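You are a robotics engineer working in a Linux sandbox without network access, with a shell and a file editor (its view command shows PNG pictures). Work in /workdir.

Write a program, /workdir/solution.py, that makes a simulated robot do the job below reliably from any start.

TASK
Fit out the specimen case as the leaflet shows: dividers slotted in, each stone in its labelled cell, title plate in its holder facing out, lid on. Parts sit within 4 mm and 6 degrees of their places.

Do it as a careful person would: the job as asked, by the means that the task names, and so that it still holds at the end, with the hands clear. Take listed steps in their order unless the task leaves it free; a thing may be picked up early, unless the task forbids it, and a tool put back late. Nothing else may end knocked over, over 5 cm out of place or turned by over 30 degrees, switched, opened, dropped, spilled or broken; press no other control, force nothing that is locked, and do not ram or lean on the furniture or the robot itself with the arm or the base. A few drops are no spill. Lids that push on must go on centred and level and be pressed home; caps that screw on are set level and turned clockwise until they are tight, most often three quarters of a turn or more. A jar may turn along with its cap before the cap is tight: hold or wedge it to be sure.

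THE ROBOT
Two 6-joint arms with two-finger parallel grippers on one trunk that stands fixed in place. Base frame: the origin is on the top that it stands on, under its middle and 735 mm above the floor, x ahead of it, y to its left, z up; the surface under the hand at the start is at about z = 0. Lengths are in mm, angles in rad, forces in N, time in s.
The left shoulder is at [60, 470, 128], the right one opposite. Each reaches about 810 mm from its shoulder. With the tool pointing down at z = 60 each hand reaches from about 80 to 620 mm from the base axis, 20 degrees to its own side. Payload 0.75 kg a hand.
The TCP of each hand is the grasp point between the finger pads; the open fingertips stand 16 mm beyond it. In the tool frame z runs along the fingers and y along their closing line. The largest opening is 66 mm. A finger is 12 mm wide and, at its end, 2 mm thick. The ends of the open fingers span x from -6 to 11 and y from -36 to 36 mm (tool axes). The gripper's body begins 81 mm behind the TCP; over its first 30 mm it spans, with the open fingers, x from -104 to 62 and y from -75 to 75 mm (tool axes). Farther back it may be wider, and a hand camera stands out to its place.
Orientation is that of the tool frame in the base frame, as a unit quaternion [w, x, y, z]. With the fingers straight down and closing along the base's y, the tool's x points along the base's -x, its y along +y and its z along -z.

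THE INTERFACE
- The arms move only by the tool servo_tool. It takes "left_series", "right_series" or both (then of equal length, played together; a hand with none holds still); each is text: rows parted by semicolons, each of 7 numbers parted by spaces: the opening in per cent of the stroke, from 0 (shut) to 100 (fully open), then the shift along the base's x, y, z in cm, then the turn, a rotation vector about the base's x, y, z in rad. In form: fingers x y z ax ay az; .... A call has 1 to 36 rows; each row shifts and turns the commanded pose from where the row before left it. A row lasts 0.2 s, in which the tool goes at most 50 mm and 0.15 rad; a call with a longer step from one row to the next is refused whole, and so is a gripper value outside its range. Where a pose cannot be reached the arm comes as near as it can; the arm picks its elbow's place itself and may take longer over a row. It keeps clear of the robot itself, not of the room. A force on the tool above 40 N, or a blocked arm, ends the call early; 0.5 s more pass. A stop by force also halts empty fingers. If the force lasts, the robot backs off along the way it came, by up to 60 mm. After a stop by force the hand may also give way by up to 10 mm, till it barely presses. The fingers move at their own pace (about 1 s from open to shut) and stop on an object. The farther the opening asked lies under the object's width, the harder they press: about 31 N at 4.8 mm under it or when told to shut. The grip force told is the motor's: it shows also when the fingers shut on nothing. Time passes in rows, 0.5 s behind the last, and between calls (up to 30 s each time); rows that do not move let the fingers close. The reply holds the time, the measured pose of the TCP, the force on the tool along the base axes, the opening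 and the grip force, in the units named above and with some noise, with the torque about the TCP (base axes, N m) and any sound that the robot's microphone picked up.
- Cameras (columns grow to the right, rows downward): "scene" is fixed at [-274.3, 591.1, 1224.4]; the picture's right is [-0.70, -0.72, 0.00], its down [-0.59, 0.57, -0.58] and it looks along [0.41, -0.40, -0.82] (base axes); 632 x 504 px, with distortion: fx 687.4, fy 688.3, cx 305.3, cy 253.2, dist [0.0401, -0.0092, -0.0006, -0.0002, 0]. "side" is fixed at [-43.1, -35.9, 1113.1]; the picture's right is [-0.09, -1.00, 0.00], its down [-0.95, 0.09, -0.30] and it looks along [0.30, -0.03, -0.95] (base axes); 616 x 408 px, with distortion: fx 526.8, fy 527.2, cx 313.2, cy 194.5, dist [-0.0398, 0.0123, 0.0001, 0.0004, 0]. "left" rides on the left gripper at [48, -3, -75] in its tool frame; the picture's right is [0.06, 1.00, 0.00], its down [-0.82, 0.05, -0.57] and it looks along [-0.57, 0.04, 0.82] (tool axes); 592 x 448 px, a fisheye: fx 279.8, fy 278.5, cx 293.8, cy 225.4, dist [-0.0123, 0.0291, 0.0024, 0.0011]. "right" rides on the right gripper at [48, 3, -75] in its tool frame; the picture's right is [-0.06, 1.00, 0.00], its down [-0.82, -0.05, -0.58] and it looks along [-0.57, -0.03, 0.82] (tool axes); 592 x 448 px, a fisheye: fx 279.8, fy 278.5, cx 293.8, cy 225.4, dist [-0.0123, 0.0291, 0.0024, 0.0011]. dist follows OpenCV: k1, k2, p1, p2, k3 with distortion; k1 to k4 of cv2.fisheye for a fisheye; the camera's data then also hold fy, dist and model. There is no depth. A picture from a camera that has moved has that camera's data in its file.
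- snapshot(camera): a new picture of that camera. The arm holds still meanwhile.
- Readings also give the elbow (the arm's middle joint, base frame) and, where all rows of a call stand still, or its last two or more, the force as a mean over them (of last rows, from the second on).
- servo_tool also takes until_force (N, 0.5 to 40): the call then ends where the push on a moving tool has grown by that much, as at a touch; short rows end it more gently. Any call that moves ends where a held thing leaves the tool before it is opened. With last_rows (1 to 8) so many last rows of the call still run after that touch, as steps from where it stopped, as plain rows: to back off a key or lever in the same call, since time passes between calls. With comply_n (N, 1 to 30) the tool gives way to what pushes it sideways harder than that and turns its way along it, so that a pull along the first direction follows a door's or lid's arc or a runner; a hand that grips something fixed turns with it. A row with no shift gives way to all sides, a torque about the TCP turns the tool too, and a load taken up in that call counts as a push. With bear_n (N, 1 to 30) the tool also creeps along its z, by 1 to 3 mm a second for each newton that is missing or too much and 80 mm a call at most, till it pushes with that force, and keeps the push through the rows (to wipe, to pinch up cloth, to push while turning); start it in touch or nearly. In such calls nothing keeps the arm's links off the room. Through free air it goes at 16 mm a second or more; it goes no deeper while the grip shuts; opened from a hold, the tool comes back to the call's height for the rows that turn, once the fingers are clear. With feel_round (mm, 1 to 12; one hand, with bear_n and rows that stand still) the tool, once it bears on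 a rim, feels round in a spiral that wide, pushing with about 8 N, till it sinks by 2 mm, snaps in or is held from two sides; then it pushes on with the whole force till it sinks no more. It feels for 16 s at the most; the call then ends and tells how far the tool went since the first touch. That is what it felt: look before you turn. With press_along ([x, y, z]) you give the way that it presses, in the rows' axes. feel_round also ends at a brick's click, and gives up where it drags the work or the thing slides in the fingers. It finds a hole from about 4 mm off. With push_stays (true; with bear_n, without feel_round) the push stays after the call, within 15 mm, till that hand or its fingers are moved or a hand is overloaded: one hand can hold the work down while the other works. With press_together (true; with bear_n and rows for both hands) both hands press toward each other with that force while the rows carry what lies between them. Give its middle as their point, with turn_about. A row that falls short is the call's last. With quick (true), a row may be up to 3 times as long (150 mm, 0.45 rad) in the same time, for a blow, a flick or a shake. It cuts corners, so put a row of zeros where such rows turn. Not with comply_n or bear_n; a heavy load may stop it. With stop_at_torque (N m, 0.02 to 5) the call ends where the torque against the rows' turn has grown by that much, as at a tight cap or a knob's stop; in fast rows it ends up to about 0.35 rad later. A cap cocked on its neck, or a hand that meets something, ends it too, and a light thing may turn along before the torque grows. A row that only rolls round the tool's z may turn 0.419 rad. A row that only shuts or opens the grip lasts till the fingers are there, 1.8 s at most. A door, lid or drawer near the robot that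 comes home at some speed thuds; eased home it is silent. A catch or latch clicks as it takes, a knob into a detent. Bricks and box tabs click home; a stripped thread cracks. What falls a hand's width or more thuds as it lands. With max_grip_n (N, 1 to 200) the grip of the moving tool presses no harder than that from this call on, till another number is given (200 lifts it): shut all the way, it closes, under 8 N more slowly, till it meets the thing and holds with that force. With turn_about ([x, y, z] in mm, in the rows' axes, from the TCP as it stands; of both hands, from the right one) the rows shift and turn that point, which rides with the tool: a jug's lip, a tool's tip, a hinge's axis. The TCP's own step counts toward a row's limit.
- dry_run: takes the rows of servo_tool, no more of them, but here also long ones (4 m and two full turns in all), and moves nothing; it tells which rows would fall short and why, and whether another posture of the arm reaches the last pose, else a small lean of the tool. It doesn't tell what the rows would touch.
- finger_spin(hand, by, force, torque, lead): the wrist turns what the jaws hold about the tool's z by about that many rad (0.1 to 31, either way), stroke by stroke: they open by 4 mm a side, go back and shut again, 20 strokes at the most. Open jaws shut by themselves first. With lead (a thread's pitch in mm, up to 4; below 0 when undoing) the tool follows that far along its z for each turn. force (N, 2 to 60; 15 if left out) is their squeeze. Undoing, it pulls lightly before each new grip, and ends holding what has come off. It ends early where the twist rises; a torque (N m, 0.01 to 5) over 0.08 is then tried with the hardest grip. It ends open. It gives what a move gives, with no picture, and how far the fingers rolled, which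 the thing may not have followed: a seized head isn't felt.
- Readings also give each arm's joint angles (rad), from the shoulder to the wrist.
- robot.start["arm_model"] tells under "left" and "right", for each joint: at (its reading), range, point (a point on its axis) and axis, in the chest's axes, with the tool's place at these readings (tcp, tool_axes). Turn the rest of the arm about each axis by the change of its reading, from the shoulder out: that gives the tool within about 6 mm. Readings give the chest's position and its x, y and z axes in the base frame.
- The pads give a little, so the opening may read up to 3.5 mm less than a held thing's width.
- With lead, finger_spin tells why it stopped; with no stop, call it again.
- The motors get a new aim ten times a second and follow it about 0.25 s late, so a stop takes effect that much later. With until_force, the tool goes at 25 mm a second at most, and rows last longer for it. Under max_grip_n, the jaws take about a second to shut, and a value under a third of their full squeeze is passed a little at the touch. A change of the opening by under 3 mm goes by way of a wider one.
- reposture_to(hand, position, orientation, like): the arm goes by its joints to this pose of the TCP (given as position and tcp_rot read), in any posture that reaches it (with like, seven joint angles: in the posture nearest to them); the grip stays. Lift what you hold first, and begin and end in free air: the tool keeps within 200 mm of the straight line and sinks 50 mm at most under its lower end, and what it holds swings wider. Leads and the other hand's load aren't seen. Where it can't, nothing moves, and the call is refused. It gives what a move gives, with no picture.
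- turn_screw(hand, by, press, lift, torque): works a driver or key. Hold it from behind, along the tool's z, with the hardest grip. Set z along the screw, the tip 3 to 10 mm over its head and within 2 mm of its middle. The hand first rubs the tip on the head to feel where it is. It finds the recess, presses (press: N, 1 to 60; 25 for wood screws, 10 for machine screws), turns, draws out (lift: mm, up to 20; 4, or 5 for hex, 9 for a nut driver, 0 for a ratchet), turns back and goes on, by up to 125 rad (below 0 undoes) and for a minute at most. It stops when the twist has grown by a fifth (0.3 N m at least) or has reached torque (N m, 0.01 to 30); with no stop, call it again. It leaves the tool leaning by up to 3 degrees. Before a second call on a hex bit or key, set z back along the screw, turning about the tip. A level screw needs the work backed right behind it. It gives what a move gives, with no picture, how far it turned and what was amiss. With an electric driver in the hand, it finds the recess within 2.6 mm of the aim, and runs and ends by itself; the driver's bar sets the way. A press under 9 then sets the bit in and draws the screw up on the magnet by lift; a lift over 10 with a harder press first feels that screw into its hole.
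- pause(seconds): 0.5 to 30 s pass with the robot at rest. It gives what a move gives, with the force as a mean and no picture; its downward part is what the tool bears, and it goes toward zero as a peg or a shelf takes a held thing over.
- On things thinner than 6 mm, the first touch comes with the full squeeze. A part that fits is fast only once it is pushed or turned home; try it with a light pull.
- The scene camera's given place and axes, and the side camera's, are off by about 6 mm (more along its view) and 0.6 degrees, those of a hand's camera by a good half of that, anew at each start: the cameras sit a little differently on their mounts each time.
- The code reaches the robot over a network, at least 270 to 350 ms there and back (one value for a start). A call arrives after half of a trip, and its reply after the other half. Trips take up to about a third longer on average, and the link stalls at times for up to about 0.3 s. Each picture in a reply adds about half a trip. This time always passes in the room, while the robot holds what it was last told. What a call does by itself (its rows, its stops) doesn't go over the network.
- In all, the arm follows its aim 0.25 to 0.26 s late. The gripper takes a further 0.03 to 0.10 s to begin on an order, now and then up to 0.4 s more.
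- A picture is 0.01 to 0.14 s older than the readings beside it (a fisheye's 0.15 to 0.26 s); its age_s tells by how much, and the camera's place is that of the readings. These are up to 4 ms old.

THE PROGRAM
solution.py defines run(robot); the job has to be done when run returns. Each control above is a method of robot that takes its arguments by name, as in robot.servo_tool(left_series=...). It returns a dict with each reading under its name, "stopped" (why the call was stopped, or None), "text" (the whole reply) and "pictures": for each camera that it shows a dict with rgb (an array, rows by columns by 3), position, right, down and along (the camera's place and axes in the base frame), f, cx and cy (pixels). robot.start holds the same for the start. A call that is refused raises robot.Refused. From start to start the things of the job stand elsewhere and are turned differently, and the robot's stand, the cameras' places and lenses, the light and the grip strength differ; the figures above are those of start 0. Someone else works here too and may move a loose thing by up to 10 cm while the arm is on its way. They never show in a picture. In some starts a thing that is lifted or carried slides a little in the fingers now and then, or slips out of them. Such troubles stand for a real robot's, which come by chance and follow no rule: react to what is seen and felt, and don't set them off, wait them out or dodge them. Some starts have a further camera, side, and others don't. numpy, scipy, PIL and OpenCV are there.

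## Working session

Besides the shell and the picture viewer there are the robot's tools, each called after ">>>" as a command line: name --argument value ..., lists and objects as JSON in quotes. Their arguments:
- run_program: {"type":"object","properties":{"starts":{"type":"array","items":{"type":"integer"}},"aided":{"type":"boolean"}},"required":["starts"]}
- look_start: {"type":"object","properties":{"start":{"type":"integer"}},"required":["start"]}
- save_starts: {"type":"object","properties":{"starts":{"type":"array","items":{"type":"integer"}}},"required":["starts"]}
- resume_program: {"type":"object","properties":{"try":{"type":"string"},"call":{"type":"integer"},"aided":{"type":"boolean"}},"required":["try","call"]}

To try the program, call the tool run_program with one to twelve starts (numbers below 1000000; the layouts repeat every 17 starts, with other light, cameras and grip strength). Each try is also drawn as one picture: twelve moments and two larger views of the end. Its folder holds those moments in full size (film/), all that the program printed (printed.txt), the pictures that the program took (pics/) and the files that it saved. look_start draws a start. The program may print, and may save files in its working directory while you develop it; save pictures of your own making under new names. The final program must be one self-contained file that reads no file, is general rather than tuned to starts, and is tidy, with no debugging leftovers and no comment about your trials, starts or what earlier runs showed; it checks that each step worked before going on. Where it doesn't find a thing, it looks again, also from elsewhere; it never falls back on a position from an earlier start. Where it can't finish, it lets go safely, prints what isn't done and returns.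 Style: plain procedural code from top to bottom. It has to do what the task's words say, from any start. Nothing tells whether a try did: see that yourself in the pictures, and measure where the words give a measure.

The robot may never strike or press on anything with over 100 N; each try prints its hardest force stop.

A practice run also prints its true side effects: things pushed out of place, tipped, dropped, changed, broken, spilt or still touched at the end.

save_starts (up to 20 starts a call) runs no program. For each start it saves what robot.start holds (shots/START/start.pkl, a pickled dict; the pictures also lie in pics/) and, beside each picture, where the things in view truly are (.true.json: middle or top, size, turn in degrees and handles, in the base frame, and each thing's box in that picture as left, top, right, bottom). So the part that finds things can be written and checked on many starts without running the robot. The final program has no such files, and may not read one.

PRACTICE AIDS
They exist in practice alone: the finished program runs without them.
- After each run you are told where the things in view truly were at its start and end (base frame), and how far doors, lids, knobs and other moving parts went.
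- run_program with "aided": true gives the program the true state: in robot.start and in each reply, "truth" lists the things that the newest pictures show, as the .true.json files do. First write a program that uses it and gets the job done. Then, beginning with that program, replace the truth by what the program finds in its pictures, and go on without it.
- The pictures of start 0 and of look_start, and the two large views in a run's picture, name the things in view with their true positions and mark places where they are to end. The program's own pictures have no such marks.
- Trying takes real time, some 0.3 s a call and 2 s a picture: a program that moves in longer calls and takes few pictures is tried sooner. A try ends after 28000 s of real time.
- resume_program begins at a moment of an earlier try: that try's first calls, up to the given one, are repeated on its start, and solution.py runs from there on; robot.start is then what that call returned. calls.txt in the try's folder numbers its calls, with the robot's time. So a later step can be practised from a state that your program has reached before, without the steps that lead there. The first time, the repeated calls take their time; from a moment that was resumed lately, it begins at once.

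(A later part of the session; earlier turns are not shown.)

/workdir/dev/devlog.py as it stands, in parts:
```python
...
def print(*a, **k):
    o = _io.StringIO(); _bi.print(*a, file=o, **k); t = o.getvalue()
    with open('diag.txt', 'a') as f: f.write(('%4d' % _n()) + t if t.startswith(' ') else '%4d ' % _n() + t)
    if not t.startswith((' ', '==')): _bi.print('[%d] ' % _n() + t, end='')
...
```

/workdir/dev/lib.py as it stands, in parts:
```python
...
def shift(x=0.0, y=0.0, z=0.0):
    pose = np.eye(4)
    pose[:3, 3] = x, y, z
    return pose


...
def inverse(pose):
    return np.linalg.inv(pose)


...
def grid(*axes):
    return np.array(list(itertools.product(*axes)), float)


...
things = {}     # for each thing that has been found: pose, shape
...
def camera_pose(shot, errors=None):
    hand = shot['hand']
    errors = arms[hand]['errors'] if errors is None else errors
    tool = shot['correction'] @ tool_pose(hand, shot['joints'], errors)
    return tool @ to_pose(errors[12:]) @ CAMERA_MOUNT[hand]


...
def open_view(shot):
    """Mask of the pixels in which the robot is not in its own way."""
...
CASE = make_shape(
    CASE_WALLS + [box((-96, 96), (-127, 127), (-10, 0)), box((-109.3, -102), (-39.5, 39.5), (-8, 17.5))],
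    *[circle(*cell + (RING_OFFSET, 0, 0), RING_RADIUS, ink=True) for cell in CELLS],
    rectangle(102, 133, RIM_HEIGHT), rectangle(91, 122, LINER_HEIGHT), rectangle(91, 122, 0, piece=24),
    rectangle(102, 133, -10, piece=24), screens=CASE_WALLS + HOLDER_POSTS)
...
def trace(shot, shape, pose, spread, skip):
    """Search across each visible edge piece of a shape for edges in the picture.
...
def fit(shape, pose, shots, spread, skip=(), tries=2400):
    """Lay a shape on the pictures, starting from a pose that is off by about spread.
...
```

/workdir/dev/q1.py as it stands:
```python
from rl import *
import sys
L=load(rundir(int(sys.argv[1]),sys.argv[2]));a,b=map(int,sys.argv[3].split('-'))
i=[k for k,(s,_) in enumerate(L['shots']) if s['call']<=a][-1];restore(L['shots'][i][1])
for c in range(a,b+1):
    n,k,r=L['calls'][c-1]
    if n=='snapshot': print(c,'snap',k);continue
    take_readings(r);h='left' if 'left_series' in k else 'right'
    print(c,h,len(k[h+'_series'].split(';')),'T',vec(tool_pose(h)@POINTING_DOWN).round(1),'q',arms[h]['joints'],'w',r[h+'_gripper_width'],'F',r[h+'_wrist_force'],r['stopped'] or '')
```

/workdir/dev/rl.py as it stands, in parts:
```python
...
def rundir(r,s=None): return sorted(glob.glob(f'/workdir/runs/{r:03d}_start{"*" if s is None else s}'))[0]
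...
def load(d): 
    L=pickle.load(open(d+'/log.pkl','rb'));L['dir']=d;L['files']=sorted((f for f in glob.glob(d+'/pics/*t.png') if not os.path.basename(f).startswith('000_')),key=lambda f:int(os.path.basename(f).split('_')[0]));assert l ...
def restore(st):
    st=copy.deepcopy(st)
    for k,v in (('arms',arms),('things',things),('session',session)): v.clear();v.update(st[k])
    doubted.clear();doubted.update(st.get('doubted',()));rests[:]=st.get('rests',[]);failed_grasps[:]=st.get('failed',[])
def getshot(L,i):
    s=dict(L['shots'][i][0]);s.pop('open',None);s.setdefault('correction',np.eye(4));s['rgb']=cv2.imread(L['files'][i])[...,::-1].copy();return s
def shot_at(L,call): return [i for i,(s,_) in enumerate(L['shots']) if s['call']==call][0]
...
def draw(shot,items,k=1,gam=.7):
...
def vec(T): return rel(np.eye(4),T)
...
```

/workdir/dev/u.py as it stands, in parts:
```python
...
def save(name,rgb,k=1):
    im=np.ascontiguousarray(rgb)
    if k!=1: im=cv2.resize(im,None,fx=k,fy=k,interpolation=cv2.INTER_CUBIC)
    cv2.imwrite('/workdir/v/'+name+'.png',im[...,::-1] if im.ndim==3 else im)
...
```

View /workdir/v/a.png

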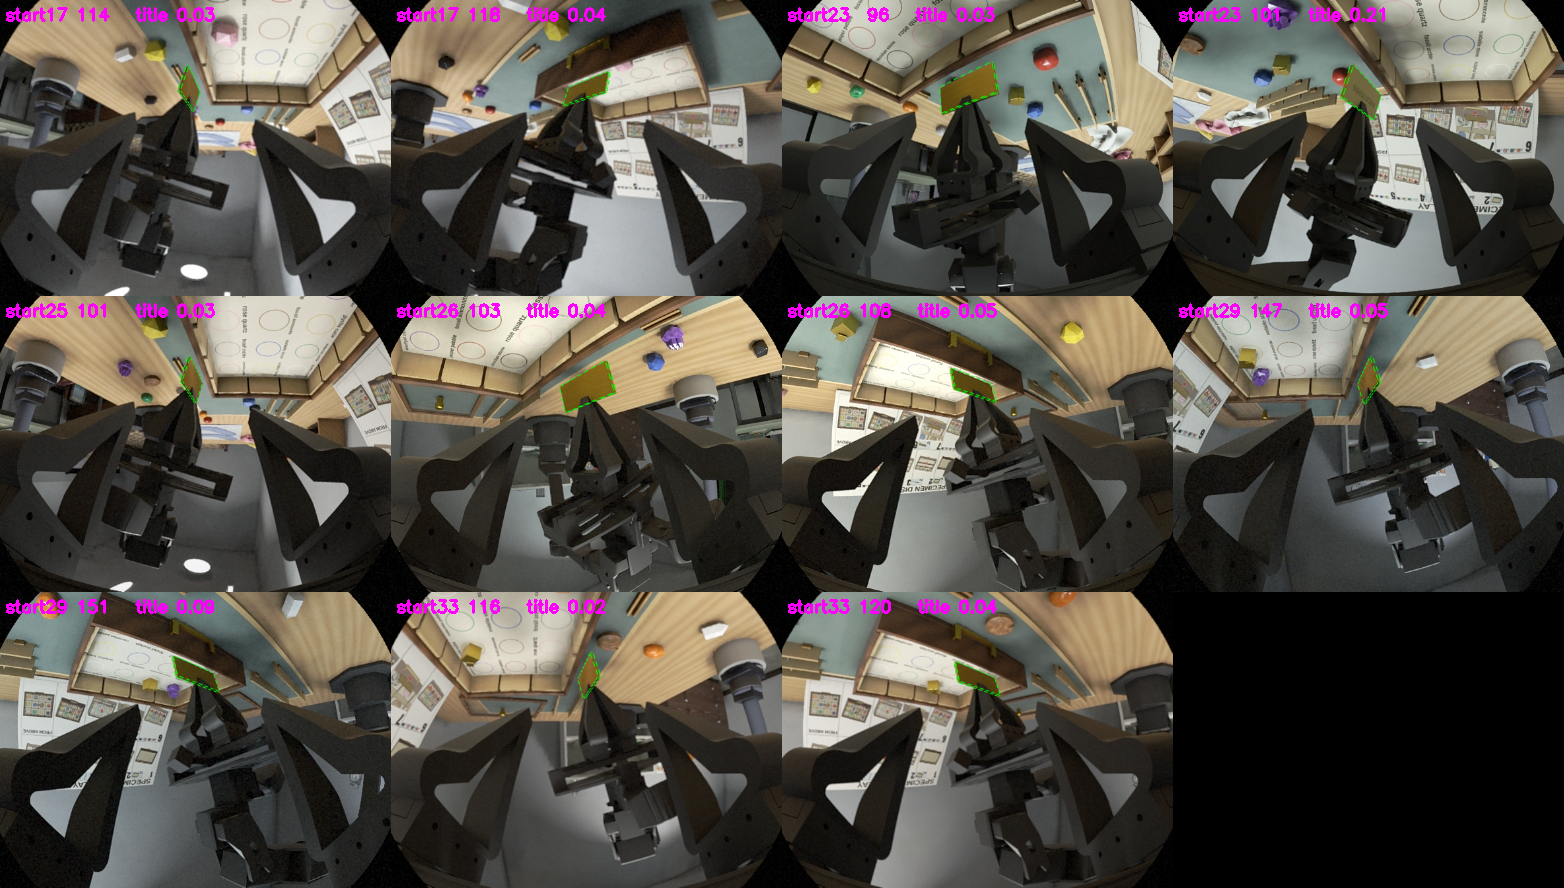

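```bash
cd /workdir/dev; grep -h stopped ../runs/015_*/diag.txt | cut -c1-220; cat > k7.py <<'EOF'
from rl import *
L=load(rundir(15,23));i=shot_at(L,121);restore(L['shots'][i][1]);s=getshot(L,i)
P=things['case']['pose']
for k in range(3):
  t=trace(s,CASE,P@shift(z=.3*k),np.array([2,2,1,.003,.003,.01]),['case']);print(t and len(t['points']))
print(vec(inverse(P)@camera_pose(s)))
print(fit(CASE,P,[s],(2,2,1,.2,.2,.7),['case']))
u.save('a',u.grid([draw(s,[(CASE,P,(0,255,0))]),np.dstack([open_view(s)*255]*3)],2))
EOF
python k7.py; python q1.py 15 29 120-134 | cut -c1-210
```

```text
  87   [87] stopped: stopped in row 22 (right hand): the force on the tool passed its limit at 45 N (the readings are from after the stop); the commanded pose is now the measured one
  89   [89] stopped: stopped in row 17 (right hand): the force on the tool passed its limit at 59 N (the readings are from after the stop); the commanded pose is now the measured one
None
None
None
[-134.49   54.6   132.6   138.68   -9.09   16.83]
(array([[  0.08,  -1.  ,   0.  , 348.03],
       [  1.  ,   0.08,  -0.  ,  93.57],
       [  0.  ,   0.  ,   1.  ,  19.15],
       [  0.  ,   0.  ,   0.  ,   1.  ]]), 0.0)
120 right 11 T [ 148.8 -365.2   20.1  -14.5   34.2   43.3] q [0.83 0.06 2.45 0.04 1.29 0.06] w 49.3 F [0.2, -0.2, 0.7] 
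121 right 4 T [ 148.8 -365.2   20.   -14.5   34.2   43.3] q [0.83 0.06 2.45 0.04 1.29 0.06] w 31.3 F [-0.1, -0.4, 1.6] 
122 right 13 T [ 176.1 -334.7   94.1  -14.5   34.4   43.4] q [ 0.83 -0.02  2.22  0.03  1.61  0.07] w 31.0 F [1.4, 0.6, -0.9] 
123 left 27 T [260.  399.3 231.    0.4  -0.2   0.1] q [-0.36 -0.49  2.04  0.05  1.62 -0.38] w 36.0 F [0.0, 0.4, 0.5] 
124 right 36 T [ 457.3   74.2   92.8   44.5   15.3 -137.1] q [ 1.    0.84  0.82 -0.25  0.92 -2.66] w 31.0 F [2.1, 2.7, 2.9] 
125 right 1 T [ 456.1   73.3   91.7   43.8   15.1 -137.3] q [ 1.    0.84  0.82 -0.24  0.92 -2.66] w 31.0 F [-7.3, -9.9, -3.7] 
126 snap {'camera': 'right'}
127 right 7 T [ 457.7   75.3   68.8   44.7   15.4 -136.4] q [ 1.    0.86  0.87 -0.26  0.85 -2.64] w 31.0 F [1.5, 2.7, -0.9] 
128 right 4 T [ 457.5   74.6   65.5   44.7   15.4 -136.7] q [ 1.    0.86  0.88 -0.26  0.84 -2.63] w 31.0 F [8.5, 13.9, -0.4] 
129 right 4 T [ 457.3   72.1   64.3   43.7   15.1 -136.8] q [ 0.99  0.86  0.88 -0.25  0.85 -2.65] w 31.0 F [6.8, 10.0, -0.8] 
130 right 4 T [ 460.    71.7   68.2   45.    14.8 -136.9] q [ 0.99  0.85  0.88 -0.27  0.84 -2.63] w 31.0 F [-0.2, -0.6, -3.6] 
131 right 9 T [ 458.8   72.1   47.2   45.3   15.7 -137.2] q [ 0.99  0.87  0.93 -0.29  0.77 -2.6 ] w 31.0 F [-4.7, -7.6, -1.5] 
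132 right 4 T [ 459.1   73.8   48.    45.7   16.1 -136.9] q [ 0.99  0.87  0.93 -0.29  0.77 -2.6 ] w 39.2 F [2.5, 3.6, 0.3] 
133 right 9 T [ 459.3   75.6   87.3   45.6   16.3 -136.4] q [ 0.99  0.84  0.85 -0.25  0.87 -2.65] w 39.2 F [4.1, 3.9, 0.9] 
134 snap {'camera': 'right'}
```

View /workdir/v/a.png

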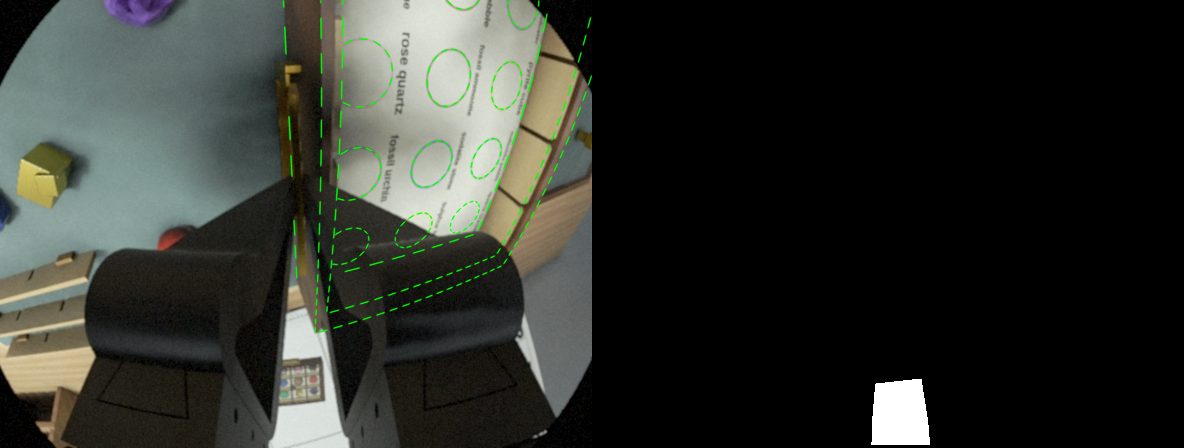

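```bash
cd /workdir/dev; python q1.py 15 29 83-90 | cut -c1-200; echo;  python q1.py 15 33 85-92 | cut -c1-200; grep -E "^ *(8[0-9]) " ../runs/015_start29/diag.txt | cut -c1-140 | tail -22; python - <<'EOF'
from rl import *
for s,c in ((29,87),(33,89)):
    L=load(rundir(15,s));print(L['calls'][c-1][2]['text'][:900])
EOF
```

```text
83 left 15 T [194.3  78.  132.4   4.9  11.6 -44.7] q [-1.21  0.35  1.43 -0.05  1.58 -0.44] w 65.9 F [-1.2, 2.7, -2.2] 
84 snap {'camera': 'left'}
85 right 13 T [ 275.9 -152.7  132.3    1.3   12.   -15.2] q [0.87 0.18 1.68 0.2  1.41 1.13] w 65.9 F [-1.4, -1.0, -2.0] 
86 snap {'camera': 'right'}
87 right 29 T [ 640.8 -442.5  137.6   19.3    9.2 -128. ] q [-0.03  0.73  0.78  0.25  1.47  2.25] w 61.2 F [14.7, -0.9, 7.8] stopped in row 22 (right hand): the force on the tool passed its limit at 4
88 right 29 T [ 216.  -439.5   86.9   -2.5   24.1   15.3] q [ 0.21 -0.23  2.38 -0.    1.43 -0.02] w 53.3 F [3.8, -1.3, 0.3] 
89 snap {'camera': 'right'}
90 right 7 T [ 215.9 -434.3   86.4   -4.6   36.    14.9] q [ 0.24 -0.06  2.29 -0.    1.57  0.01] w 53.3 F [-2.2, 0.5, -2.4] 

85 right 13 T [ 277.2 -171.5  131.7    9.2    9.4  -89.7] q [ 0.88 -0.02  1.95  0.15  1.05  2.47] w 65.9 F [-1.3, -1.6, -2.5] 
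86 snap {'camera': 'right'}
87 left 11 T [270.7 483.1 131.1  -3.4  12.   30. ] q [ 0.17 -0.29  2.22 -0.14  1.45 -0.32] w 65.9 F [-1.7, -1.5, -1.8] 
88 snap {'camera': 'left'}
89 right 23 T [ 678.  -438.3  140.     6.4  -19.7  -23.6] q [0.05 0.74 0.76 0.02 1.26 0.55] w 65.9 F [0.5, 2.4, 9.9] stopped in row 17 (right hand): the force on the tool passed its limit at 59 N (the
90 right 21 T [ 172.  -335.8   86.1   -7.5   34.    17.5] q [ 0.69 -0.07  2.29  0.17  1.49  0.4 ] w 46.1 F [-0.6, -1.1, 0.5] 
91 snap {'camera': 'right'}
92 right 11 T [ 155.2 -350.4   16.1   -7.4   35.    19.4] q [0.68 0.08 2.45 0.18 1.21 0.31] w 46.1 F [-3.6, -1.2, -0.2] 
  87   [87] stopped: stopped in row 22 (right hand): the force on the tool passed its limit at 45 N (the readings are from after the stop); 
  87   amethyst 1.0 next 8.0/10.7 [ 186. -445.   14.]
  87   pyrite 2.2 next 5.5/4.8 [ 144. -373.   12.]
  87   malachite 0.5 next 8.0/12.7 [ 588. -320.   10.]
  87   quartz crystal 0.1 next 6.7/5.5 [170.  96.  10.]
  87   jasper 1.2 next 8.0/13.6 [ 210. -361.   12.]
  87   ammonite 2.0 next 7.7/8.4 [ 176. -201.    8.]
  87   sodalite 2.0 next 8.0/12.8 [ 383. -209.   22.]
  87   sulphur 1.1 next 4.8/5.5 [ 268. -353.   22.]
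  87   obsidian 0.3 next 8.0/6.5 [ 365. -407.   11.]
  87   rose quartz 0.5 next 7.1/5.6 [ 101. -175.   12.]
  87   sea urchin 0.7 next 5.5/6.7 [ 246. -143.   20.]
  87   carnelian 1.4 next 8.0/8.6 [ 342. -137.   20.]
  87 == [87] explored  (cpu 35)
  87 near base ['amethyst', 'pyrite'] k 1
  87   options [(15.7, 'right', 53, True), (16.3, 'right', 49, True)]
  89   confirm amethyst 1.2
  89   options [(13.7, 'right', 54, True), (14.6, 'right', 47, True)]
clock: 245.5
left_position: [194.3, 83.5, 131.8]
left_tcp_rot: [-0.091, 0.374, 0.921, 0.065]
left_wrist_force: [1.3, -3.5, 2.3]
left_wrist_torque: [0.13, 0.0, 0.02]
left_gripper_width: 65.9
left_grip_force: 0.1
left_joint angles: [1.213, 0.351, 0.0, 1.429, 0.047, 1.58, 0.436]
left_elbow: [116.2, 320.9, 388.9]
right_position: [636.6, -441.0, 138.4]
right_tcp_rot: [-0.075, 0.9, 0.411, 0.126]
right_wrist_force: [14.7, -0.9, 7.8]
right_wrist_torque: [0.07, 0.02, -0.23]
right_gripper_width: 61.2
right_grip_force: 0.1
right_joint angles: [-0.035, 0.731, 0.0, 0.782, 0.25, 1.47, 2.243]
right_elbow: [303.9, -479.1, 312.0]
right joints allow a turn about the tool's z of: [0.698, -5.236]
chest position: [0.1, -0.1, 128.0]
chest axes: [[1.0, -0.0002, 0.0001], [0.0002, 1.0, -0.0001], [-0.0001, 0.0001, 1.0]]
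stops so far: 1, the hardest at 45 N
stopped in row 22 (right hand): the force on the tool pas
clock: 257.2
left_position: [268.1, 478.6, 133.7]
left_tcp_rot: [-0.123, -0.26, 0.956, -0.058]
left_wrist_force: [3.9, 1.2, -0.3]
left_wrist_torque: [0.04, 0.14, 0.0]
left_gripper_width: 65.9
left_grip_force: 0.1
left_joint angles: [-0.173, -0.284, 0.0, 2.22, 0.138, 1.447, 0.323]
left_elbow: [32.9, 465.1, 432.8]
right_position: [679.2, -434.1, 142.7]
right_tcp_rot: [0.176, 0.244, 0.952, 0.065]
right_wrist_force: [0.5, 2.4, 9.9]
right_wrist_torque: [-0.13, 0.51, -0.45]
right_gripper_width: 65.9
right_grip_force: 0.1
right_joint angles: [0.051, 0.745, 0.0, 0.757, 0.021, 1.262, 0.55]
right_elbow: [307.0, -457.0, 308.0]
right joints allow a turn about the tool's z of: [2.443, -3.665]
chest position: [-0.0, 0.2, 128.2]
chest axes: [[1.0, 0.0002, 0.0002], [-0.0002, 1.0, -0.0001], [-0.0002, 0.0001, 1.0]]
stops so far: 1, the hardest at 59 N
stopped in row 17 (right hand): the force on the tool 
```

```bash
cd /workdir; wc -l parts/*.py; ls dev runs | head -150
```

```text
   74 parts/10_geometry.py
  192 parts/20_arms.py
  182 parts/30_room.py
  141 parts/40_pictures.py
   96 parts/45_shapes.py
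  110 parts/50_fit.py
  168 parts/60_calibrate.py
   95 parts/70_search.py
  186 parts/75_stones.py
  144 parts/80_locate.py
  213 parts/85_plan.py
  347 parts/90_steps.py
   16 parts/95_run.py
 1964 total
dev:
build.py
cal0.pkl
cal1.pkl
cal8.pkl
calib.pkl
cov.npz
cov.py
cov2.py
d1.py
d2.py
d3.py
d4.py
devlog.py
f1.py
f2.py
f3.py
f4.py
fingers.pkl
g1.py
g2.py
g3.py
g4.py
g5.py
g6.py
g7.py
geo.py
k1.py
k2.py
k3.py
k4.py
k5.py
k6.py
k7.py
kin.py
lib.py
m1.py
m2.py
m3.py
mini.py
mock.py
p1.py
p2.py
p3.py
probe.pkl
q1.py
q2.py
q3.py
q4.py
q5.py
q6.py
q7.py
q8.py
q9.py
r1.py
r2.py
r3.py
r4.py
r5.py
r6.py
r7.py
r8.py
recal.pkl
ringfit.py
ringposes.pkl
rl.py
s1.py
s2.py
sight.pkl
stonefeat.pkl
t1.py
t2.py
t3.py
t4.py
t5.py
t6.py
t7.py
t8.py
t9.py
u.py
v.py
x1.py
x2.py
x3.py
x4.py
x5.py

runs:
002_start3
003_start0
004_start0
005_start0
005_start1
005_start8
006_start0
006_start3
007_start0
007_start1
007_start2
007_start3
007_start4
007_start5
007_start6
007_start7
007_start8
008_start1
008_start2
008_start4
009_start10
009_start3
009_start9
010_start10
010_start3
010_start9
011_start10
011_start3
011_start9
012_start11
012_start12
012_start13
012_start14
012_start15
012_start16
012_start3
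012_start6
012_start9
013_start0
013_start1
014_start12
015_start17
015_start20
015_start23
015_start25
015_start26
015_start28
015_start29
015_start32
015_start33
```

```bash
cd /workdir; cat parts/10_*.py parts/20_*.py parts/30_*.py
```

```text
import contextlib
import itertools

import cv2
import numpy as np
from scipy.optimize import least_squares, linear_sum_assignment
from scipy.spatial.transform import Rotation

cv2.setNumThreads(1)


class Trouble(Exception):
    """A step did not work out."""


# --------------------------------------------------------------------------
# Poses: 4x4 matrices in mm, single or stacked
# --------------------------------------------------------------------------

def shift(x=0.0, y=0.0, z=0.0):
    pose = np.eye(4)
    pose[:3, 3] = x, y, z
    return pose


def turn(axis, angle):
    angle = np.asarray(angle, float)
    pose = np.tile(np.eye(4), angle.shape + (1, 1))
    i, j = {'x': (1, 2), 'y': (2, 0), 'z': (0, 1)}[axis]
    pose[..., i, i] = pose[..., j, j] = np.cos(angle)
    pose[..., j, i] = np.sin(angle)
    pose[..., i, j] = -np.sin(angle)
    return pose


def to_pose(vector):
    """The pose of a position followed by a rotation vector."""
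    pose = shift(*vector[:3])
    pose[:3, :3] = cv2.Rodrigues(np.array(vector[3:], float))[0]
    return pose


def gap(start, end):
    """The shift and the turn, along the base axes, that lead from one pose to another."""
    rotation = Rotation.from_matrix(end[:3, :3] @ start[:3, :3].T)
    return np.r_[end[:3, 3] - start[:3, 3], rotation.as_rotvec()]


def inverse(pose):
    return np.linalg.inv(pose)


def apply(pose, points):
    return np.asarray(points) @ pose[:3, :3].T + pose[:3, 3]


def length(vectors):
    return np.linalg.norm(vectors, axis=-1)


def heading(pose):
    return np.arctan2(pose[1, 0], pose[0, 0])


def box(x, y, z):
    """Middle and half size of the box with these three ranges."""
    low, high = np.sort([x, y, z], axis=1).T
    return np.r_[(low + high) / 2, (high - low) / 2]


def grid(*axes):
    return np.array(list(itertools.product(*axes)), float)


# --------------------------------------------------------------------------
# The arms
# --------------------------------------------------------------------------

HANDS = ('left', 'right')
OTHER = {'left': 'right', 'right': 'left'}
SIDE = {'left': 1, 'right': -1}
SHOULDER = {hand: shift(60, 470 * SIDE[hand], 128) for hand in HANDS}
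UPPER_ARM, UPPER_LEAN = np.hypot(60, 300), np.arctan2(60, 300)
FOREARM, WRIST_TO_TCP, FULL_OPENING = 300.0, 199.7, 66.0
JOINT_LOW = np.array([-2.9, -1.6, 0.48, -1.9, 0.35, -2.92])
JOINT_HIGH = np.array([2.9, 1.15, 2.9, 1.9, 2.08, 2.92])
POINTING_DOWN = np.diag([-1.0, 1, -1, 1])
CAMERA_MOUNT = {'left': to_pose([48, -3, -74.8, -0.4905, -0.4614, 1.4593]),
                'right': to_pose([48, 3, -74.0, -0.4694, -0.4977, 1.5742])}
# Usual size of an arm's errors: six joint zeros, its stand, its camera's mount.
ERROR_SIZE = np.repeat([0.02, 0.05, 3, 0.005, 4, 0.005], 3)

arms = {}       # for each hand: joints, opening, errors, held thing
things = {}     # for each thing that has been found: pose, shape
doubted = set()  # the things that are no longer where they were seen
rests = []      # pose and boxes of the blocks between which the strips stand at first
failed_grasps = []  # the poses of the TCP at which a grasp has failed
session = {}    # the robot, and the look of the title


def free_hands():
    return [hand for hand in HANDS if not arms[hand]['held']]


def nearest_hand(point):
    return min(free_hands(), key=lambda hand: length(SHOULDER[hand][:3, 3] - point))


def links(hand, joints):
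    """Poses of the elbow and of the TCP for these joint angles."""
    q = np.moveaxis(np.asarray(joints), -1, 0)
    elbow = (SHOULDER[hand] @ turn('z', q[0]) @ turn('y', q[1]) @ shift(60, 0, 300)
             @ turn('y', q[2] - np.pi / 2))
    tool = (elbow @ shift(FOREARM) @ turn('x', q[3]) @ turn('y', q[4]) @ turn('x', q[5])
            @ turn('y', np.pi / 2) @ shift(z=WRIST_TO_TCP))
    return elbow, tool


def solve_joints(hand, tool):
    """Joint angles for a pose of the TCP; the arm is stretched out where it is too far."""
    wrist = tool[..., :3, 3] - tool[..., :3, 2] * WRIST_TO_TCP - SHOULDER[hand][:3, 3]
    x, y, z = np.moveaxis(wrist, -1, 0)
    cosine = (length(wrist) ** 2 - UPPER_ARM ** 2 - FOREARM ** 2) / (2 * UPPER_ARM * FOREARM)
    bend = np.arccos(np.clip(cosine, -1, 1))
    swing = np.arctan2(y, x)
    lean = (np.arctan2(np.hypot(x, y), z) - UPPER_LEAN
            - np.arctan2(FOREARM * np.sin(bend), UPPER_ARM + FOREARM * np.cos(bend)))
    elbow = bend + UPPER_LEAN
    rest = turn('y', np.pi / 2 - lean - elbow) @ turn('z', -swing) @ tool @ turn('y', -np.pi / 2)
    return np.stack([swing, lean, elbow, np.arctan2(rest[..., 1, 0], -rest[..., 2, 0]),
                     np.arccos(np.clip(rest[..., 0, 0], -1, 1)),
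                     np.arctan2(rest[..., 0, 1], rest[..., 0, 2])], axis=-1)


def tool_pose(hand, joints=None, errors=None):
    """Where the TCP truly is when the joints read like this (as now, if not given)."""
    joints = arms[hand]['joints'] if joints is None else joints
    errors = arms[hand]['errors'] if errors is None else errors
    return to_pose(errors[6:12]) @ links(hand, joints + errors[:6])[1]


def joints_for(hand, tool):
    """The joint readings at which the TCP truly has this pose."""
    errors = arms[hand]['errors']
    return solve_joints(hand, inverse(to_pose(errors[6:12])) @ tool) - errors[:6]


def joint_margin(joints):
    return np.minimum(joints - JOINT_LOW, JOINT_HIGH - joints).min(axis=-1)


def motor_aim(hand, joints, push):
    """The pose to command so that the soft joints come to these angles.

    Each joint sags under the arm's weight and trails by its friction; push (-1 to 1)
    is the share of that friction which the motor is to take up, and which way.
    """
    elbow, tool = links(hand, joints + np.r_[np.zeros((1, 6)), np.eye(6) * 1e-4])
    energy = (0.52 * elbow[:, 2, 3] + 0.6 * (elbow @ [150, 0, 0, 1])[:, 2]
              + 0.9 * (tool @ [-15, 0, -105, 1])[:, 2])
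    torque = (energy[0] - energy[1:]) * 98.1
    sag = torque * [0, 2.85, 2.4, 12, 12, 0]
    friction = np.array([4.8, 3.5 + 1.15 * abs(torque[1]), 8, 2.6, 1.5, 5.8])
    return links(hand, joints + (friction * push - sag) / 1000)[1]


def take_readings(reply):
    for hand in HANDS:
        w, x, y, z = reply[hand + '_tcp_rot']
        tool = to_pose(np.r_[reply[hand + '_position'],
                             Rotation.from_quat([x, y, z, w]).as_rotvec()])
        arms[hand].update(joints=solve_joints(hand, tool), width=reply[hand + '_gripper_width'])
        if arms[hand]['held']:
            things[arms[hand]['held']]['pose'] = tool_pose(hand) @ arms[hand]['in_hand']


def check_grips():
    """Notice a thing that has slipped out: the fingers have then closed further."""
    for arm in arms.values():
        if arm['held'] and arm['width'] < 0.4 * arm['grip']:
            name, arm['held'] = arm['held'], None
            doubted.add(name)
            raise Trouble(f'the {name} has slipped out of the fingers')


def servo(hand, steps, **options):
    """Send rows of shifts and turns (mm, rad). Tells why the arm was stopped, if it was."""
    percent = np.clip(100 * arms[hand]['opening'] / FULL_OPENING, 0, 100)
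    rows = []
    for step in steps:
        parts = 1 + int(max(length(step[:3]) / 49, length(step[3:]) / 0.148))
        values = percent, *step[:3] / 10 / parts, *step[3:] / parts
        rows += [' '.join(f'{value:.5f}' for value in values)] * parts
    for first in range(0, len(rows), 36):
        series = {hand + '_series': '; '.join(rows[first:first + 36])}
        reply = session['robot'].servo_tool(**series, **options)
        take_readings(reply)
        if reply['stopped'] or len(steps) > 4:
            arms[hand]['aimed'] = arms[hand]['joints']
        check_grips()
        if reply['stopped']:
            return reply['stopped']
    return None


def follow(hand, path, boost=1.0, **options):
    """Run through a list of joint angles, one a row, and ease off the motors at its end."""
    arm = arms[hand]
    aims = [motor_aim(hand, arm['aimed'], 0)]
    for before, joints in zip([arm['joints'], *path], path):
        aims.append(motor_aim(hand, joints, boost * np.clip((joints - before) / 0.002, -1, 1)))
    aims += [aims[-1], aims[-1], motor_aim(hand, path[-1], 0)]
    stopped = servo(hand, [gap(a, b) for a, b in zip(aims, aims[1:])], **options)
    # A small miss is partly chance, so only half of it is put down to the aim.
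    miss = gap(tool_pose(hand), tool_pose(hand, path[-1]))
    by_chance = not stopped and length(miss[:3]) < 3.5
    arm['aimed'] = (arm['joints'] + path[-1]) / 2 if by_chance else arm['joints']
    return stopped


def paced(hand, path, step):
    """Rows along a dense path of joint angles, with a gentle start and end."""
    tools = links(hand, path)[1]
    strides = np.maximum(length(np.diff(tools[:, :3, 3], axis=0)) / step,
                         length(np.diff(tools[:, :3, :3], axis=0).reshape(-1, 9)) / 0.16)
    covered = np.r_[0, np.cumsum(strides + 1e-9)]
    speeds = np.minimum(1, 0.45 * np.arange(1, np.ceil(covered[-1] / 2) + 2))
    marks = np.cumsum(np.r_[speeds, speeds[::-1]])
    marks *= covered[-1] / marks[-1]
    return np.stack([np.interp(marks, covered, angles) for angles in path.T], axis=1)


def straight_path(hand, start, end):
    way = gap(start, end)
    tools = []
    for share in np.linspace(0, 1, 3 + int(length(way[:3]) / 8 + length(way[3:]) / 0.05)):
        tools.append(to_pose(way * share) @ shift(*-start[:3, 3]) @ start)
        tools[-1][:3, 3] += start[:3, 3]
    return joints_for(hand, np.array(tools))


def slide(hand, goal, step=20, **options):
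    """Move the TCP in a straight line. Tells why the arm was stopped, if it was."""
    path = straight_path(hand, tool_pose(hand), goal)
    if joint_margin(path).min() < -0.1:
        raise Trouble(f'the {hand} arm cannot reach that far')
    return follow(hand, paced(hand, path, step), **options)


def settle(hand, goal, within=0.7, lever=60):
    """Correct what the joints' friction has left, until the TCP is that near its goal."""
    for _ in range(3):
        miss = gap(tool_pose(hand), goal)
        if max(length(miss[:3]), length(miss[3:]) * lever) < within:
            return
        if length(miss[:3]) > 8 or length(miss[3:]) > 0.05:
            slide(hand, goal)
        else:
            follow(hand, [joints_for(hand, goal)], boost=0.7)


def set_opening(hand, opening):
    arms[hand]['opening'] = min(opening, FULL_OPENING)
    servo(hand, np.zeros((4, 6)))


# --------------------------------------------------------------------------
# Keeping clear of things
# --------------------------------------------------------------------------

MAT_TOP = 9.0
LOOSE_TOP, HOVER = 50.0, 74.0    # no way leads lower than the one; hands wait at the other
BODY_BALLS = np.array(
    [(0, y, -104, 30) for y in (-50, 0, 50)] + [(50, 0, -88, 18), (0, 0, -150, 46)]
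    + [(x, y, -120, 34) for x in (-35, -75) for y in (-20, 20)] + [(0, 0, -205, 58)], float)
FIXTURES = np.array([box((-56, 56), (-56, 56), (0, 70)), box((-30, 30), (-30, 30), (0, 1100))])
STANDS = {hand: [(68, 470 * SIDE[hand], 11, x, y, 11) for x, y in ((100, 42), (72, 72), (42, 100))]
          for hand in HANDS}
BASE_RADIUS, BASE_TOP = 108.0, 84.0     # the robot keeps each hand this far off its own arm's base


def finger_points(opening, side):
    """Corners of one finger's outline at several heights, in the tool frame."""
    return np.array([(x, side * (opening / 2 + y), 16 - up)
                     for up in (0, 6, 12, 18, 24, 30, 36, 44, 52, 61, 74)
                     for x in (-1.5 - 0.42 * up, 4, 9 + 0.2 * up if up < 60 else 31)
                     for y in (0.11 * up, 0.5 + 0.47 * up)])


def hand_balls(opening, load=None):
    """Balls (x, y, z, radius in the tool frame) that cover the hand and what it holds."""
    points = [finger_points(opening, side) for side in (-1, 1)]
    points = np.vstack(points + ([] if load is None else [load]))
    carriages = [(0, side * (opening / 2 + 14), -68, 28) for side in (-1, 1)]
    return np.vstack([np.c_[points, np.zeros(len(points))], carriages, BODY_BALLS])


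def carried_points(name, in_hand):
    """Points all over a thing's boxes, in the frame of the hand that holds it."""
    return apply(in_hand, np.vstack([
        grid(*[np.linspace(m - h, m + h, 2 + int(h / 12)) for m, h in zip(part[:3], part[3:])])
        for part in things[name]['shape']['boxes']]))


def arm_balls(hand, joints, balls):
    """Middles (pose, ball, xyz) and radii of the balls that cover an arm."""
    errors = arms[hand]['errors']
    elbow, tool = to_pose(errors[6:12]) @ np.array(links(hand, np.atleast_2d(joints) + errors[:6]))
    in_hand = balls[:, :3] @ tool[:, :3, :3].transpose(0, 2, 1) + tool[:, None, :3, 3]
    along = np.linspace(0, 1, 6)[:, None]
    joint = elbow[:, None, :3, 3]
    forearm = joint + along * FOREARM * elbow[:, None, :3, 0]
    upper = joint + 0.8 * along * (SHOULDER[hand][:3, 3] - joint)
    return np.concatenate([in_hand, forearm, upper], axis=1), np.r_[balls[:, 3], [50] * 12]


def present_balls(hand):
    arm = arms[hand]
    load = carried_points(arm['held'], arm['in_hand']) if arm['held'] else None
    return hand_balls(max(arm['width'], arm['opening']), load)


def distance_from(beyond):
    """The distance from a body, given how far points lie beyond its faces along each axis."""
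    return np.sqrt((np.maximum(beyond, 0) ** 2).sum(axis=0)) + np.minimum(beyond.max(axis=0), 0)


def base_gap(hand, joints, balls):
    """For each row of joint angles, how near the hand comes to its own arm's base."""
    tool = links(hand, np.atleast_2d(joints))[1]
    x, y, z = (tool[:, :3, :3] @ balls[:, :3].T + tool[:, :3, 3:]).transpose(1, 0, 2)
    aside = np.sqrt((x - SHOULDER[hand][0, 3]) ** 2 + (y - SHOULDER[hand][1, 3]) ** 2)
    return (distance_from(np.array([aside - BASE_RADIUS, z - BASE_TOP])) - balls[:, 3]).min(axis=1)


def clearance(hand, joints, balls=None, ignore=(), floor=LOOSE_TOP, other_arm=True):
    """For each row of joint angles, how near the arm comes to anything (60 mm at most)."""
    balls = present_balls(hand) if balls is None else balls
    middles, radii = arm_balls(hand, joints, balls)
    room = np.minimum((middles[..., 2] - radii).min(axis=1) - floor, base_gap(hand, joints, balls))
    room = np.minimum(room, arm_gap(hand, middles, radii) if other_arm else 60).clip(max=60)
    points = np.float32(middles.reshape(-1, 3).T.copy())
    obstacles = [(np.eye(4), FIXTURES), (np.eye(4), STANDS[hand]), *rests]
    obstacles += [(thing['pose'], thing['shape']['boxes']) for name, thing in things.items()
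                  if name not in (*ignore, *doubted, arms[hand]['held'])]
    for pose, boxes in obstacles:
        back, boxes = np.float32(inverse(pose)), np.float32(boxes).T.copy()
        local = back[:3, :3] @ points + back[:3, 3:]
        low, high = (boxes[:3] - boxes[3:]).min(axis=1), (boxes[:3] + boxes[3:]).max(axis=1)
        beyond = np.maximum(low[:, None] - local, local - high[:, None]).max(axis=0)
        near = np.flatnonzero(beyond.reshape(len(room), -1) - radii < room[:, None])
        local = local.take(near, axis=1)[:, None]
        away = distance_from(np.abs(local - boxes[:3, :, None]) - boxes[3:, :, None])
        np.minimum.at(room, near // len(radii), away.min(axis=0) - radii[near % len(radii)])
    return room


def arm_gap(hand, middles, radii):
    """For each pose, the distance of an arm's balls from the other arm as that stands now."""
    other = OTHER[hand]
    theirs, sizes = arm_balls(other, arms[other]['joints'], hand_balls(arms[other]['width']))
    return ball_distance(middles, radii, theirs[0], sizes)


def ball_distance(middles, radii, others, other_radii):
    """For each pose, the least distance of its balls from a set of other balls."""
    keep, keep_other = thinned(radii), thinned(other_radii)
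    apart = length(middles[:, keep, None] - others[keep_other])
    return (apart - np.maximum(radii[keep, None], 4) - np.maximum(other_radii[keep_other], 4)
            ).min(axis=(1, 2))


def thinned(radii):
    return (radii > 0) | (np.arange(len(radii)) % 5 == 0)


def rest_joints(hand):
    return joints_for(hand, shift(260, 400 * SIDE[hand], 230) @ POINTING_DOWN)


def free_path(hand, goal):
    """A dense path of joint angles to the goal that keeps off everything known, or None."""
    start = arms[hand]['joints']

    def raised(joints, up, least=0.0):
        tool = tool_pose(hand, joints)
        for back in np.linspace(least, 0.4, 9):
            inward = (SHOULDER[hand][:2, 3] - tool[:2, 3]) * back
            higher = joints_for(hand, shift(*inward, up) @ tool)
            if joint_margin(higher) > 0:
                return higher
        return joints

    routes = [[]]
    for via in ([], [rest_joints(hand)]):
        for up in (40, 90, 150):
            routes += [[raised(start, up), *via, raised(goal, up)], [*via, raised(goal, up)],
                       [raised(start, up), *via],
                       [raised(start, up - 30, 0.25), *via, raised(goal, up - 30, 0.25)]]
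    ends = clearance(hand, [start, goal]) - 2
    for route in routes if ends[1] > 2 else ():
        corners = [start, *route, goal]
        path = np.vstack([np.linspace(a, b, 2 + int(np.abs(b - a) @ [40, 40, 30, 15, 15, 10]))
                          for a, b in zip(corners, corners[1:])])
        places = links(hand, path)[1][:, :3, 3]
        wanted = np.minimum(ends[0] + length(places - places[0]) / 5,
                            ends[1] + length(places - places[-1]) / 5)
        if (clearance(hand, path) > np.minimum(wanted, 22)).all():
            return path
    return None


def travel(hand, goal):
    """Take the arm through free air to these joint angles; the other arm makes room."""
    other = OTHER[hand]
    path = free_path(hand, goal)
    crowded = path is None or arm_gap(hand, *arm_balls(hand, goal, present_balls(hand)))[0] < 50
    if crowded and not arms[other]['held']:
        aside = free_path(other, rest_joints(other))
        if aside is not None:
            follow(other, paced(other, aside, 40))
            path = free_path(hand, goal)
    if path is None:
        raise Trouble(f'the {hand} arm has no free way')
    if follow(hand, paced(hand, path, 30 if arms[hand]['held'] else 40)):
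        raise Trouble(f'the {hand} arm was stopped on its way')


def rest(hand):
    if np.abs(arms[hand]['joints'] - rest_joints(hand)).max() > 0.1:
        travel(hand, rest_joints(hand))


def hover_pose(hand, tool):
    """The tool pose above this one at which the hand and its load clear the case and the base."""
    balls = present_balls(hand)
    tool = shift(z=max(HOVER - (apply(tool, balls[:, :3])[:, 2] - balls[:, 3]).min(), 0)) @ tool
    outward = tool[:2, 3] - SHOULDER[hand][:2, 3]
    missing = max(35 - base_gap(hand, joints_for(hand, tool), balls)[0], 0)
    return shift(*outward / length(outward) * missing) @ tool


def rise(hand):
    goal = hover_pose(hand, tool_pose(hand))
    if goal[2, 3] > tool_pose(hand)[2, 3] + 5 and slide(hand, goal, step=14):
        raise Trouble(f'the {hand} hand was stopped on its way up')
```

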